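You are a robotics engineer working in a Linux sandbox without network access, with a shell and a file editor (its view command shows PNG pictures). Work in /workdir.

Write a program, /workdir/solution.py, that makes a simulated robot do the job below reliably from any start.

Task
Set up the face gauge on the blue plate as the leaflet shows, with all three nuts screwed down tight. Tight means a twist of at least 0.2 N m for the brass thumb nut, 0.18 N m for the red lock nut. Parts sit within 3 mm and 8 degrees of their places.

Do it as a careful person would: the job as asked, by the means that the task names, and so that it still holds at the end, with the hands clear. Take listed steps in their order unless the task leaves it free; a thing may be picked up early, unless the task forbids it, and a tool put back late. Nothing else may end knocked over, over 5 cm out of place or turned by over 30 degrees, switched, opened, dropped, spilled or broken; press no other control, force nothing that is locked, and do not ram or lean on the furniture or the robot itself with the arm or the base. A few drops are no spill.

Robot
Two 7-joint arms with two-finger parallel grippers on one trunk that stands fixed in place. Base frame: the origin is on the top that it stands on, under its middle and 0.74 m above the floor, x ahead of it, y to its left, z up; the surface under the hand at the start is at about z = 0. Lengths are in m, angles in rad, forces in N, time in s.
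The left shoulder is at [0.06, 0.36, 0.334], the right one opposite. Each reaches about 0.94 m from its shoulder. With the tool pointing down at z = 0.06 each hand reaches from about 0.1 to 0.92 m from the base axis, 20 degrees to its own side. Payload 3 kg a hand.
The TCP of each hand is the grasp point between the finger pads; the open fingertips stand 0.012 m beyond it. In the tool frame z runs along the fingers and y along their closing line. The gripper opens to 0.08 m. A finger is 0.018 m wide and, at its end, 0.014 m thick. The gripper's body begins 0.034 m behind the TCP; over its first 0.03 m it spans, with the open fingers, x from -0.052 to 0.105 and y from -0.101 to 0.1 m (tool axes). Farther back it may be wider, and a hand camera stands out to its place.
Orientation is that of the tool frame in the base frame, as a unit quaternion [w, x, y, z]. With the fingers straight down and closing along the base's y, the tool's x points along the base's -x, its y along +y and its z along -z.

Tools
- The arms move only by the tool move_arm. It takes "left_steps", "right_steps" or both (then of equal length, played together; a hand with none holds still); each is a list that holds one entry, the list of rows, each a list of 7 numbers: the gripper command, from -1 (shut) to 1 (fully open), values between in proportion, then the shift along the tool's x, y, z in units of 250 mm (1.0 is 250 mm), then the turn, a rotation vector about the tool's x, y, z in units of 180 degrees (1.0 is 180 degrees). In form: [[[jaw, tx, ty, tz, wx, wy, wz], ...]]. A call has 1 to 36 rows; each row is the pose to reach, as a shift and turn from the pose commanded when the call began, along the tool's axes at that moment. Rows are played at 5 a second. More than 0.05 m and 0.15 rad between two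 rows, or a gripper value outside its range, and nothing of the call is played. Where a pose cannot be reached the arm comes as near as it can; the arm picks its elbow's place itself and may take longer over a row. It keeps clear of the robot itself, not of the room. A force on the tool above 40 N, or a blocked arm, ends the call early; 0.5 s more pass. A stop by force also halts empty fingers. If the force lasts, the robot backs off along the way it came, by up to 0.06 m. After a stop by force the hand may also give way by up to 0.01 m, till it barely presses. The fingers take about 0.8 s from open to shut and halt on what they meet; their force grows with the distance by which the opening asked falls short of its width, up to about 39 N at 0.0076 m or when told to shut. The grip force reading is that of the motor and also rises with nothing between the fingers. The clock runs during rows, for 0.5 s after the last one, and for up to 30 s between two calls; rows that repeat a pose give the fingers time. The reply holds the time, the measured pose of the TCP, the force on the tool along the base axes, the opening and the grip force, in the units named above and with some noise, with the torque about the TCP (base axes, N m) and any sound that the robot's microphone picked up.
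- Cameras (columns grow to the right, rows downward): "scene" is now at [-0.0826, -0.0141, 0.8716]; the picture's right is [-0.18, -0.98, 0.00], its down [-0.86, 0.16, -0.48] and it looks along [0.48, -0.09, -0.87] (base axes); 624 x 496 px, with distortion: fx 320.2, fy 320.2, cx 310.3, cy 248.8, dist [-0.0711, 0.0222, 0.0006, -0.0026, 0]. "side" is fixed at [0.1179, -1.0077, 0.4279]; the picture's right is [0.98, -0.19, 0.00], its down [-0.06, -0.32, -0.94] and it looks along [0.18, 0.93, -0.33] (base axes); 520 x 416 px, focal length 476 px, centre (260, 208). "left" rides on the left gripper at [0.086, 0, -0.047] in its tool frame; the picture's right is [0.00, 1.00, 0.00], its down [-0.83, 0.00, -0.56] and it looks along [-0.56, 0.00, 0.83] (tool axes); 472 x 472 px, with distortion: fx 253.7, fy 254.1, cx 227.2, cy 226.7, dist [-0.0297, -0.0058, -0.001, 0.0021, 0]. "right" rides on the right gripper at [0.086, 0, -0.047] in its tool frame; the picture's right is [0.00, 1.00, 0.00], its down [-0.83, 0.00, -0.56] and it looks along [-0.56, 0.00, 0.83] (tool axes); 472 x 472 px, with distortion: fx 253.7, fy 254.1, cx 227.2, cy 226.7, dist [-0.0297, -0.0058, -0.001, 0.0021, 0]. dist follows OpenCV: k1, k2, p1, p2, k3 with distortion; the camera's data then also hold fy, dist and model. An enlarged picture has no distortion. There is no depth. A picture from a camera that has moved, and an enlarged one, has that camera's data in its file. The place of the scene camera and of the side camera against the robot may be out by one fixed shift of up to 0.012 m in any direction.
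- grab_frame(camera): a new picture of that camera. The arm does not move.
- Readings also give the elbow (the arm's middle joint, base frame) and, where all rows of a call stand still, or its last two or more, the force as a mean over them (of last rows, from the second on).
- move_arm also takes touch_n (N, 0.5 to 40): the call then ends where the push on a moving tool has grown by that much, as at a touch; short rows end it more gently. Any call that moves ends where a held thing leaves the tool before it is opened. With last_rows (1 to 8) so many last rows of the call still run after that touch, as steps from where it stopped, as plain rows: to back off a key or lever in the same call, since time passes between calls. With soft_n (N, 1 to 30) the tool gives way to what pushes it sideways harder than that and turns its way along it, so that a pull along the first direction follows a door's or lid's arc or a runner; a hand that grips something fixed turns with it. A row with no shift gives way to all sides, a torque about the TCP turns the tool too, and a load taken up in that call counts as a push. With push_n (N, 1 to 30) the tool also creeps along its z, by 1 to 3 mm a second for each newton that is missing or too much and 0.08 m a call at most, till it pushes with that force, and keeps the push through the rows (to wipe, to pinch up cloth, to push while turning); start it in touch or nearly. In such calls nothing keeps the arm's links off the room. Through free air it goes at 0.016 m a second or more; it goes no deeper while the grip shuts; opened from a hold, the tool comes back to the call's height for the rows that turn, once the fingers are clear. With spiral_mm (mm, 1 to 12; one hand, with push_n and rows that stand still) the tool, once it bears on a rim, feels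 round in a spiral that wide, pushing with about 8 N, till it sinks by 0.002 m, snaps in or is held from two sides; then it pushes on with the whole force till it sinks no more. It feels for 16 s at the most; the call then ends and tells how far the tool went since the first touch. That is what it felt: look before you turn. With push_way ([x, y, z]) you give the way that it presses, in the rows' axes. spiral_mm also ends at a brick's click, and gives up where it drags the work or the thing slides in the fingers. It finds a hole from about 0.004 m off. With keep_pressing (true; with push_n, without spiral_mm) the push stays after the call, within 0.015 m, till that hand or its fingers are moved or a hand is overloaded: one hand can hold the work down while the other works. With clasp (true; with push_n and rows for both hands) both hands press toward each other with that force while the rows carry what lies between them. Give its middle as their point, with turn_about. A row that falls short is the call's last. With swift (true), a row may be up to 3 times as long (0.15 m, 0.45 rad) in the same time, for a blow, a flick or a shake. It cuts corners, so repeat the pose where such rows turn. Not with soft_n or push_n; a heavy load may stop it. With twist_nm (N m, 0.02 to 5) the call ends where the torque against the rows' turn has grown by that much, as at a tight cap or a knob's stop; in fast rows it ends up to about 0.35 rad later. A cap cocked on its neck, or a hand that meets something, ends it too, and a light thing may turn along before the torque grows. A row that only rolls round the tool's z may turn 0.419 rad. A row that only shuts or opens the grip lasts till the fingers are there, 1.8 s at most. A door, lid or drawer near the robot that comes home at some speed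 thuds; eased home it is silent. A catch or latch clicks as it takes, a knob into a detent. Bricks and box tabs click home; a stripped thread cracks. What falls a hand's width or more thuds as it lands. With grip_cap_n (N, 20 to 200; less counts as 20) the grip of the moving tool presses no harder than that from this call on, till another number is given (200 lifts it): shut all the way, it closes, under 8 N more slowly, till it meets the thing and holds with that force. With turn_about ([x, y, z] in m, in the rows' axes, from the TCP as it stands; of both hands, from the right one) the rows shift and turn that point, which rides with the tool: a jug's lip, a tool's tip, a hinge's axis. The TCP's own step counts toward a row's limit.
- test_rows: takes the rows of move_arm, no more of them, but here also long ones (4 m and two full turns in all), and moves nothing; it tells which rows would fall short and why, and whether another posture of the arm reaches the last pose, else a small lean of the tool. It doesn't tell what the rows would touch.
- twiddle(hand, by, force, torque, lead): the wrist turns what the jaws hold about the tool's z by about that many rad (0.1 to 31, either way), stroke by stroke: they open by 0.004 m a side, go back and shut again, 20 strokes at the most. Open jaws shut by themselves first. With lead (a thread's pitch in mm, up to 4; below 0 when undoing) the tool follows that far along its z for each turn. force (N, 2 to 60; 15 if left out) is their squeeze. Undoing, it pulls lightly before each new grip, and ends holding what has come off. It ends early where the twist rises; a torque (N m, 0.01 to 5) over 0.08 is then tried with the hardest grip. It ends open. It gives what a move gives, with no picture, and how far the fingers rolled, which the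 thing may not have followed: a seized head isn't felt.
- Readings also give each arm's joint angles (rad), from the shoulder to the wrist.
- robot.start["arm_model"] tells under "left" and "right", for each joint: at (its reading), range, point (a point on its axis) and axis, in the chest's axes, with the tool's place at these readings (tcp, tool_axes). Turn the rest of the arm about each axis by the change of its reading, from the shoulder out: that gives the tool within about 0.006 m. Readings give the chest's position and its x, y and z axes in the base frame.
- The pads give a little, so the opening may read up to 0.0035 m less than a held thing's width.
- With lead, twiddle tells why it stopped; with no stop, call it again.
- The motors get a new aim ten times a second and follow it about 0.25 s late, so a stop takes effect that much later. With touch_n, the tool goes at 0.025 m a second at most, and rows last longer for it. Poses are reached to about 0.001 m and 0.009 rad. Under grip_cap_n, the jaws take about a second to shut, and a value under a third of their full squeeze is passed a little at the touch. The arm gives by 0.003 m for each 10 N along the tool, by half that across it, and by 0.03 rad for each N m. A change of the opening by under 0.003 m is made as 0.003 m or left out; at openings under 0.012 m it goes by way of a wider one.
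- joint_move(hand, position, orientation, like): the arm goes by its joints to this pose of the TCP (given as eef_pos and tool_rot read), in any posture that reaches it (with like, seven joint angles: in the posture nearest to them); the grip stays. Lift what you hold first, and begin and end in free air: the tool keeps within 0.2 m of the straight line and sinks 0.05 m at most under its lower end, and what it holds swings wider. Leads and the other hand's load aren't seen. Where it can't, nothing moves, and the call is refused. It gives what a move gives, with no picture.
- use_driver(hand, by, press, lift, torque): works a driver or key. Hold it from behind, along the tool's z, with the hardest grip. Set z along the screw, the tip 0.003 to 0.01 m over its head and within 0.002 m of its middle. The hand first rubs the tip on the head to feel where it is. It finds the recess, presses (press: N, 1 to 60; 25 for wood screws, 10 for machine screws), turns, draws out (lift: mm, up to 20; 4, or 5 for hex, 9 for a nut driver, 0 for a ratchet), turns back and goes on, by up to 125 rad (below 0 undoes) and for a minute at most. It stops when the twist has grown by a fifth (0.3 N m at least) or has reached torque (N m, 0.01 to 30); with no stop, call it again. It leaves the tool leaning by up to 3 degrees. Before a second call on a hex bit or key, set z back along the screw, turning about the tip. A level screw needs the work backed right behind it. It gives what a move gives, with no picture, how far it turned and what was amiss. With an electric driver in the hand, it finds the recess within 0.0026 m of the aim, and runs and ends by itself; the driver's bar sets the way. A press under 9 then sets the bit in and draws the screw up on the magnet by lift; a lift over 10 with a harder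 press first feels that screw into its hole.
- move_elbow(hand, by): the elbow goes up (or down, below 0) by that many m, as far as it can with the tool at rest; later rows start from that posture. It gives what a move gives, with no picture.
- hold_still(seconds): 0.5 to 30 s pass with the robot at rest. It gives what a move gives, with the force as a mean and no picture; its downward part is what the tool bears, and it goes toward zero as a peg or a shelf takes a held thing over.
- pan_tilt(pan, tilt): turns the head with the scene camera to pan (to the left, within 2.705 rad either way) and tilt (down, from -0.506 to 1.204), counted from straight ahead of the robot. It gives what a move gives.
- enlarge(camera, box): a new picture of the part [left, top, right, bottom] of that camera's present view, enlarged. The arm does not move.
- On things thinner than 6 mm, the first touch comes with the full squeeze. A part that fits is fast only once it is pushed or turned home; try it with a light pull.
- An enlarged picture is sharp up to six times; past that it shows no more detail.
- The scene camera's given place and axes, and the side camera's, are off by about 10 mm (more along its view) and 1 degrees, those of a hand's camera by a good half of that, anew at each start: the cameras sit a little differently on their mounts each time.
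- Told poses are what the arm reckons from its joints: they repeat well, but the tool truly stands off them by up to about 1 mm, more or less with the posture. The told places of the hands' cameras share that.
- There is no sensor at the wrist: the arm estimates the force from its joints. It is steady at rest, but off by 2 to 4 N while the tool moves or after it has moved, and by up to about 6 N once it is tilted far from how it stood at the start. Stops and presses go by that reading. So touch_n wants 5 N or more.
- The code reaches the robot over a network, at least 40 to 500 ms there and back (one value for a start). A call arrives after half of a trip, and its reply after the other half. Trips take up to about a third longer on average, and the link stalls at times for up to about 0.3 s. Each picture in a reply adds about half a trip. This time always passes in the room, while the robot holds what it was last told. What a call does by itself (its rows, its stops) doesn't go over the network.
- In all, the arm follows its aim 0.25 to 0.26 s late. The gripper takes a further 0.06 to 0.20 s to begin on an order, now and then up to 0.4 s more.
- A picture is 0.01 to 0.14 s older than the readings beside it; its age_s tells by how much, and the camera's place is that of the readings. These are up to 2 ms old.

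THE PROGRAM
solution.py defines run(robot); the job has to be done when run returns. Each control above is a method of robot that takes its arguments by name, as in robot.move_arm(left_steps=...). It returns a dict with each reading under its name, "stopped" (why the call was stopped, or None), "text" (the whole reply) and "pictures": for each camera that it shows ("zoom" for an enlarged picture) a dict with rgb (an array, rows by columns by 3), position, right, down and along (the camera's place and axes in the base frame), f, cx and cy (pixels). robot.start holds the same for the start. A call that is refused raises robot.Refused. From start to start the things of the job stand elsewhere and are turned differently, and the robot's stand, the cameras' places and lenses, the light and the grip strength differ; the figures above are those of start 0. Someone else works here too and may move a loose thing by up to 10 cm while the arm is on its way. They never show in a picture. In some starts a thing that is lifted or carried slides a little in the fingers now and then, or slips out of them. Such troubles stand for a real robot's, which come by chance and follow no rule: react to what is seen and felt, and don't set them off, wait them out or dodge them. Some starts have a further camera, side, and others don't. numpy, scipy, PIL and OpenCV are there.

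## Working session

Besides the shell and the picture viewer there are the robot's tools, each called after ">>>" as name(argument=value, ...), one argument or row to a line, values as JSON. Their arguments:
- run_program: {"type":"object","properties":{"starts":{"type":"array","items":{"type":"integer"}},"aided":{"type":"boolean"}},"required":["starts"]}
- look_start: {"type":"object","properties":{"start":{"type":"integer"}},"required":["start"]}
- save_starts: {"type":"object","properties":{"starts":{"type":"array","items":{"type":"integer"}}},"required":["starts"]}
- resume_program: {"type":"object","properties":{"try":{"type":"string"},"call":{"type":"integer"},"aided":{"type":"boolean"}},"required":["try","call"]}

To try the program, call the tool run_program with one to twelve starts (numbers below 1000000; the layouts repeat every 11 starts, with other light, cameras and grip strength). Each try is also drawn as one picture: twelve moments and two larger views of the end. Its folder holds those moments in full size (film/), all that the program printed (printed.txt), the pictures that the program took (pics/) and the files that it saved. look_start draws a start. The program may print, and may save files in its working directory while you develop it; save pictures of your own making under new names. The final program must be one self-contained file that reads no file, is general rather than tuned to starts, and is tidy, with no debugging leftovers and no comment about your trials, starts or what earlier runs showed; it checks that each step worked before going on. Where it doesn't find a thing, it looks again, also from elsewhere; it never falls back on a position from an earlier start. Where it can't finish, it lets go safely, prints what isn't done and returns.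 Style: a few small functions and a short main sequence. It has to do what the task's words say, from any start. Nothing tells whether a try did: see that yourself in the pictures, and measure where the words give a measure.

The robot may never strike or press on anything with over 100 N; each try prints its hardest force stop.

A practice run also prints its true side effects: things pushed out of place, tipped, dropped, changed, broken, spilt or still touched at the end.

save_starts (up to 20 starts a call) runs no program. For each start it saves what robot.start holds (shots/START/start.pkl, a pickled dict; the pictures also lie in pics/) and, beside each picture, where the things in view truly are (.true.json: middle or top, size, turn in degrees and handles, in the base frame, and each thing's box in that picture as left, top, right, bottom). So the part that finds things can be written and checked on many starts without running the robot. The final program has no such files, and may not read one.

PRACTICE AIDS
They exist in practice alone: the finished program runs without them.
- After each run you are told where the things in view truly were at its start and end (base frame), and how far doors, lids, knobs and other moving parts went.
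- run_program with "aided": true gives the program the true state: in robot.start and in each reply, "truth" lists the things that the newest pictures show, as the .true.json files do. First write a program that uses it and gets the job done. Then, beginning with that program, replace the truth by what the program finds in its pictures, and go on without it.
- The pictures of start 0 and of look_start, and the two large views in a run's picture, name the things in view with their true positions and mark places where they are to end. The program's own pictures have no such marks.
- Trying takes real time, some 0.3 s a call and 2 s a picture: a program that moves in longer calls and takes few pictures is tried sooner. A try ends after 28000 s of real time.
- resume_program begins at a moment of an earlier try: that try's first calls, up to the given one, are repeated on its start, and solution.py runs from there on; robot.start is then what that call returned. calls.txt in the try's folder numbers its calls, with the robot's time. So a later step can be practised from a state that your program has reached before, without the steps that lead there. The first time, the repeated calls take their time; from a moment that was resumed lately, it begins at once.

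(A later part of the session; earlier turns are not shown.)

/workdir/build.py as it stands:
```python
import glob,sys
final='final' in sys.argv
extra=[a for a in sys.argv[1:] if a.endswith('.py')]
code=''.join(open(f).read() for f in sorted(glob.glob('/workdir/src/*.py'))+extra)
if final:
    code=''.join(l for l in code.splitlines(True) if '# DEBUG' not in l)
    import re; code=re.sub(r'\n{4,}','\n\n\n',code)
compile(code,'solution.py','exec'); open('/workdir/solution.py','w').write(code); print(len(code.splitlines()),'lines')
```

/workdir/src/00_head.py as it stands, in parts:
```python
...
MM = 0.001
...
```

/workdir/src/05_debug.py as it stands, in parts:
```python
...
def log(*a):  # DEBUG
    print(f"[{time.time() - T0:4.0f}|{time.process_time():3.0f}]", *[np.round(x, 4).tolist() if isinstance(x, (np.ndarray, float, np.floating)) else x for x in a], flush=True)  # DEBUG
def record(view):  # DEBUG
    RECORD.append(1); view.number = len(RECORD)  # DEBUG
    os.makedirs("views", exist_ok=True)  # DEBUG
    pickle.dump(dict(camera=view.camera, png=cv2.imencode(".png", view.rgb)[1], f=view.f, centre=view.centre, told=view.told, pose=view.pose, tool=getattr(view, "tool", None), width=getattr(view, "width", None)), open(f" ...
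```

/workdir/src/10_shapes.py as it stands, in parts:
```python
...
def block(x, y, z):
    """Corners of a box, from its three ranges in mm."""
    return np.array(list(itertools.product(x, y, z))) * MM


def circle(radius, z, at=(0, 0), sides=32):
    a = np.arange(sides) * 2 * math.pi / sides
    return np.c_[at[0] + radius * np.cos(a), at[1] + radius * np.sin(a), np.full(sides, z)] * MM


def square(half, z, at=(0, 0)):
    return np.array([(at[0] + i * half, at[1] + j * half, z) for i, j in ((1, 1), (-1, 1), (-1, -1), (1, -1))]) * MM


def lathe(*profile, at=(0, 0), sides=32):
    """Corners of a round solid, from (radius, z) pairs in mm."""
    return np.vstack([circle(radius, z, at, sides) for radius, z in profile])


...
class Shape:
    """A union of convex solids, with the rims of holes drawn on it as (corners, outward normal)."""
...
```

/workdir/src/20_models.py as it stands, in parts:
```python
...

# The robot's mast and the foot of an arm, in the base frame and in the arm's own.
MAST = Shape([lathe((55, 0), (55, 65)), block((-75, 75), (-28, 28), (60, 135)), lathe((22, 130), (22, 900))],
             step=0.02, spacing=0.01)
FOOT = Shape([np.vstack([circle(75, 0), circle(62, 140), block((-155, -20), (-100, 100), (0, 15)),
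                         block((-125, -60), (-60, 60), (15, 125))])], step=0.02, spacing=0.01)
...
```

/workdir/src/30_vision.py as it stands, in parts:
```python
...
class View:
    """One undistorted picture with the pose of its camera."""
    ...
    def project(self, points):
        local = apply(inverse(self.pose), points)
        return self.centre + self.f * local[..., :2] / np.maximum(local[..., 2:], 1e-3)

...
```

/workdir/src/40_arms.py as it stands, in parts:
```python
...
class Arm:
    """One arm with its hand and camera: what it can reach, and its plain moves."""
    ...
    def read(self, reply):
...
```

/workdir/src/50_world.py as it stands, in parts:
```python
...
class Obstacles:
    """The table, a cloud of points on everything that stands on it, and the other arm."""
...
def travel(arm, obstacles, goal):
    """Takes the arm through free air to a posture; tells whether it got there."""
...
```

View /workdir/view/a.png

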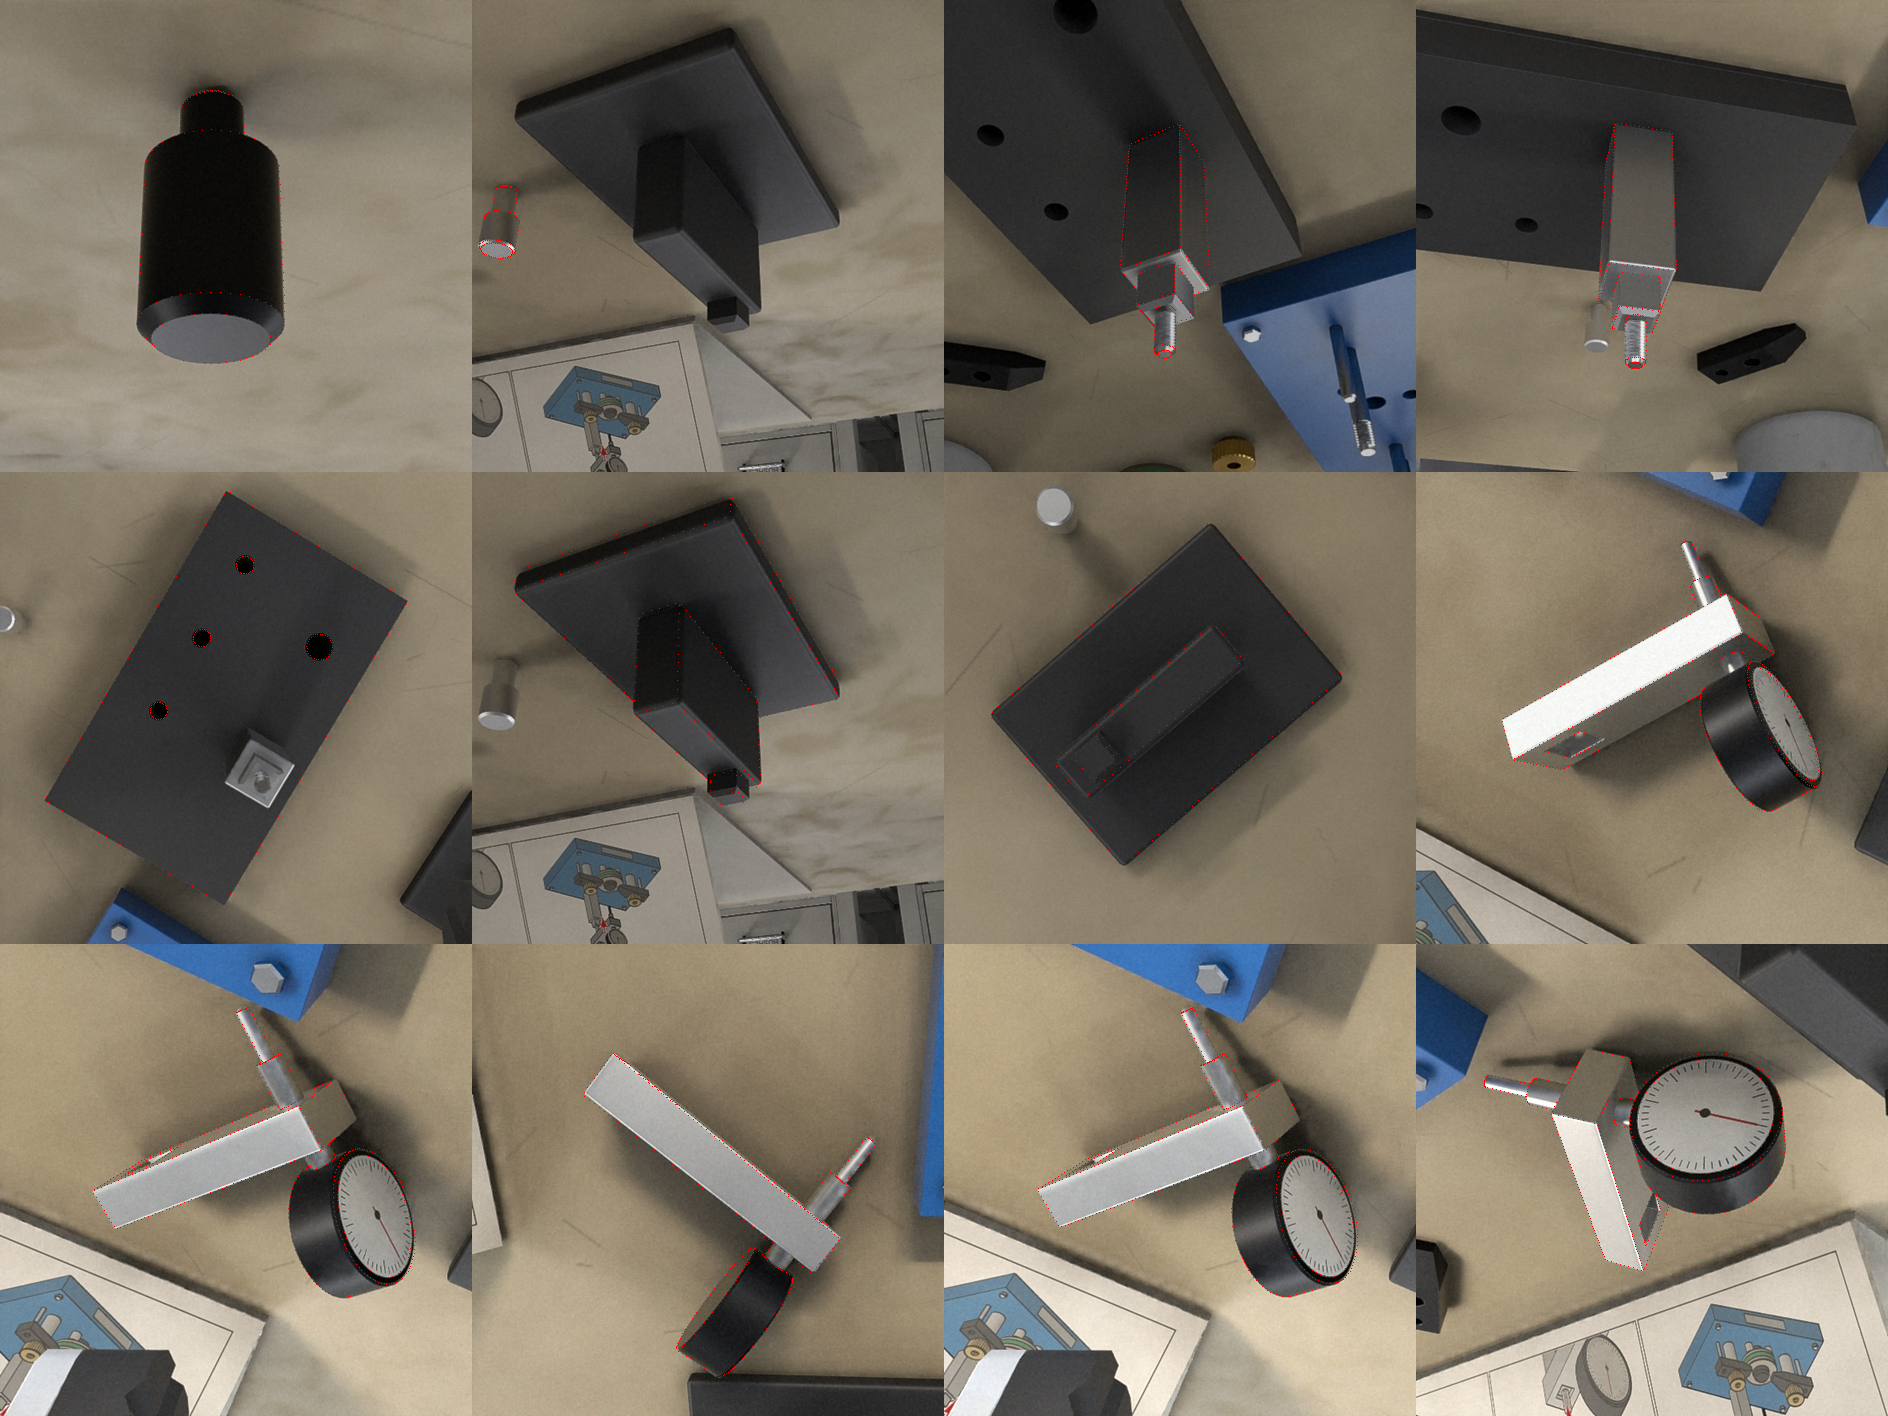

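```bash
cd /workdir && python - <<'E'
s=open('src/20_models.py').read()
a=s.index("# The robot's mast")
new='''# The parts stand in their frames as they do on the plate; z = 0 is the face that they rest on there.
BUTTON = Shape([lathe((2.7, -12), (3.95, -10.75), (3.95, 0)), lathe((6.03, 0), (6.03, 11.2), (5.2, 12))], step=MM, spacing=2 * MM)
PILOT = Shape([lathe((3.9, -15.4), (5.9, -13.4), (5.9, 0)), lathe((12.23, 0), (12.23, 31.4), (9.8, 33.9))])
RING = Shape([lathe((25.3, 0), (26.05, 0.75), (26.05, 14.5), (25.3, 15.25), sides=48)],
             [(circle(13.5, 15.25), Z), (circle(13.5, 0), -Z)])
SLEEVE = Shape([lathe((9.02, 0), (9.02, 27.4))], [(circle(5.38, 27.4), Z), (circle(5.38, 0), -Z)], step=MM)
CLAMP = Shape([np.vstack([block((-28.8, 14.3), (-10.85, 10.85), (0, 11)), block((30.9,), (-5.95, 5.95), (0, 4.35))])],
              [(circle(radius, z, at), side) for radius, at in ((4.44, (0, 0)), (3.41, (-20, 0)))
               for z, side in ((11, Z), (0, -Z))])
BRASS_NUT, RED_NUT = (Shape([lathe((collar, 0), (collar, 3.75)), lathe((knurl, 3.75), (knurl, 14.2), (knurl - 0.85, 15.05))],
                            [(circle(bore, 15.05), Z), (circle(bore, 0), -Z)])
                      for collar, knurl, bore in ((9.1, 13.1, 4.34), (8.7, 12.6, 3.35)))
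COLUMN = Shape([np.vstack([square(4.5, -17), square(5.95, -15.5), square(5.95, 0)]), block((-9.8, 9.8), (-9.8, 9.8), (0, 58.2)),
                np.vstack([square(5.95, 58.2), square(5.95, 69.9), square(4.4, 71.5)]),
                lathe((2.85, 71.5), (2.85, 83.4), (1.9, 84.4), sides=16)])
DIAL_HEAD = np.array([-57.4, 0, 40.85]) * MM
DIAL = Shape([block((-67, 13.9), (-11.7, 11.7), (0, 13.9)), lathe((20.7, -7.85), (20.7, 7.9))[:, [2, 0, 1]] + DIAL_HEAD,
              lathe((3.95, -14.1), (3.95, 20.2), at=(-57.4, 0), sides=16), lathe((1.85, -30.2), (1.85, -14.1), at=(-57.4, 0), sides=16)],
             [(square(6.75, 0), -Z), (square(6.75, 13.9), Z), (circle(18.6, -7.85)[:, [2, 0, 1]] + DIAL_HEAD, -X)])

# Things that only stand about; z = 0 is the table.
RACK = Shape([block((-49.8, 49.8), (-84.8, 84.8), (0, 22))],
             [(circle(4.07, 22, (-24.9, y)), Z) for y in (-20, 20, 59.7)] + [(circle(6.06, 22, (25, 44.9)), Z)], step=3 * MM)
STAND = Shape([block((-49.7, 49.7), (-34.6, 34.6), (0, 7.8)), block((-24.8, 36.8), (-7, 7), (7.8, 42.4)),
               block((21, 30), (-4.5, 4.5), (42.4, 50))], step=3 * MM)

'''
s=s[:a]+new+s[a:]
s=s.replace('lathe((22, 130), (22, 900))],','\n              np.vstack([circle(22, 130), circle(22, 900, (-150, 0))])],').replace("(60, 135)), \n","(60, 135)),\n").replace("(-150, 0))])],\n             step","(-150, 0))])], step")
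open('src/20_models.py','w').write(s)
E
cat > dev/collect2.py <<'E'

PARKED = np.array([-1.15, -0.35, 0, 2.2, 0, 1.29, -0.4])
BENCH = np.array([(-0.12, -0.45, 0), (-0.12, 0.45, 0), (0.66, -0.62, 0), (0.66, 0.62, 0)])
def bench_picture(robot, mount):
    """The whole bench as the head sees it, put together from six enlarged pictures."""
    robot.pan_tilt(pan=0.0, tilt=1.15)
    plain = robot.grab_frame(camera="scene")["pictures"]["scene"]
    view = View("scene", plain, mount)
    corners = view.project(BENCH)
    low, high = np.maximum(corners.min(0), 0), np.minimum(corners.max(0), view.size)
    tile = np.ceil(1.05 * ((high - low) / [3, 2] / view.size).max() * view.size)
    zoom = 4
    size = (zoom * (high - low)).astype(int)
    whole = {**plain, "f": zoom * view.f, "rgb": np.zeros((size[1], size[0], 3), np.uint8)}
    whole["cx"], whole["cy"] = zoom * (view.centre - low)
    for share in itertools.product((0, 1, 0.5), (0, 1)):
        corner = np.floor(low + (high - low - tile) * share)
        piece = robot.enlarge(camera="scene", box=[int(edge) for edge in np.r_[corner, corner + tile]])["pictures"]["zoom"]
        gain = whole["f"] / piece["f"]
        warp = np.array([[gain, 0, whole["cx"] - gain * piece["cx"]], [0, gain, whole["cy"] - gain * piece["cy"]]])
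        cv2.warpAffine(np.asarray(piece["rgb"]), warp, size, whole["rgb"], cv2.INTER_LINEAR, cv2.BORDER_TRANSPARENT)
        log(piece["position"], piece["along"], piece["f"])
    view = View("scene", whole, mount)
    record(view)
    return view

def run(robot):
    arms = [Arm(robot, n) for n in ("left", "right")]
    things = [(MAST, np.eye(4))] + [(FOOT, a.foot) for a in arms] + [(Shape([block((450, 750), (-450, 450), (0, 265))], step=0.05, spacing=0.02), np.eye(4))]
    def obs(arm): return Obstacles(things, arms[arm is arms[0]])
    for arm in arms:
        log(arm.tool[:3,3])
        log(arm.name, travel(arm, obs(arm), PARKED), arm.joints, arm.tool[:3, 3])
    bench_picture(robot, np.eye(4))
E
python build.py dev/collect2.py; python - <<'E'
import pickle,glob
for f in sorted(glob.glob('/workdir/shots/*/start.pkl')):
    s=pickle.load(open(f,'rb')); print(f.split('/')[-2],s['left_eef_pos'],s['right_eef_pos'],end=' | ')
E
```

```text
796 lines
0 [0.5159, 0.1062, 0.3501] [0.5604, -0.3689, 0.3382] | 1 [0.4656, 0.3804, 0.312] [0.6376, -0.1803, 0.3223] | 10 [0.4732, 0.2834, 0.2779] [0.5073, -0.1333, 0.3712] | 1000 [0.5872, 0.3312, 0.2778] [0.5519, -0.0945, 0.2904] | 11 [0.516, 0.2175, 0.3713] [0.5504, -0.2836, 0.3005] | 12 [0.4888, 0.3012, 0.3539] [0.6351, -0.0718, 0.305] | 2 [0.4745, 0.4758, 0.3479] [0.5206, 0.0532, 0.3556] | 22 [0.5189, 0.2014, 0.3092] [0.6386, -0.2704, 0.2927] | 3 [0.52, 0.3062, 0.303] [0.4809, -0.066, 0.3708] | 33 [0.5347, 0.2112, 0.3426] [0.5718, -0.2623, 0.3319] | 4 [0.5248, 0.3358, 0.3087] [0.5248, -0.1482, 0.286] | 5 [0.5687, 0.1687, 0.3597] [0.4971, -0.2822, 0.3633] | 54321 [0.5285, 0.4301, 0.3451] [0.5433, -0.062, 0.291] | 6 [0.4571, 0.4659, 0.3168] [0.5562, -0.0608, 0.3492] | 7 [0.5428, 0.2157, 0.3376] [0.5039, -0.2013, 0.2812] | 8 [0.6839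, 0.1283, 0.2875] [0.4446, -0.3044, 0.3374] | 9 [0.5061, 0.353, 0.3655] [0.4805, -0.0675, 0.3561] | 
```

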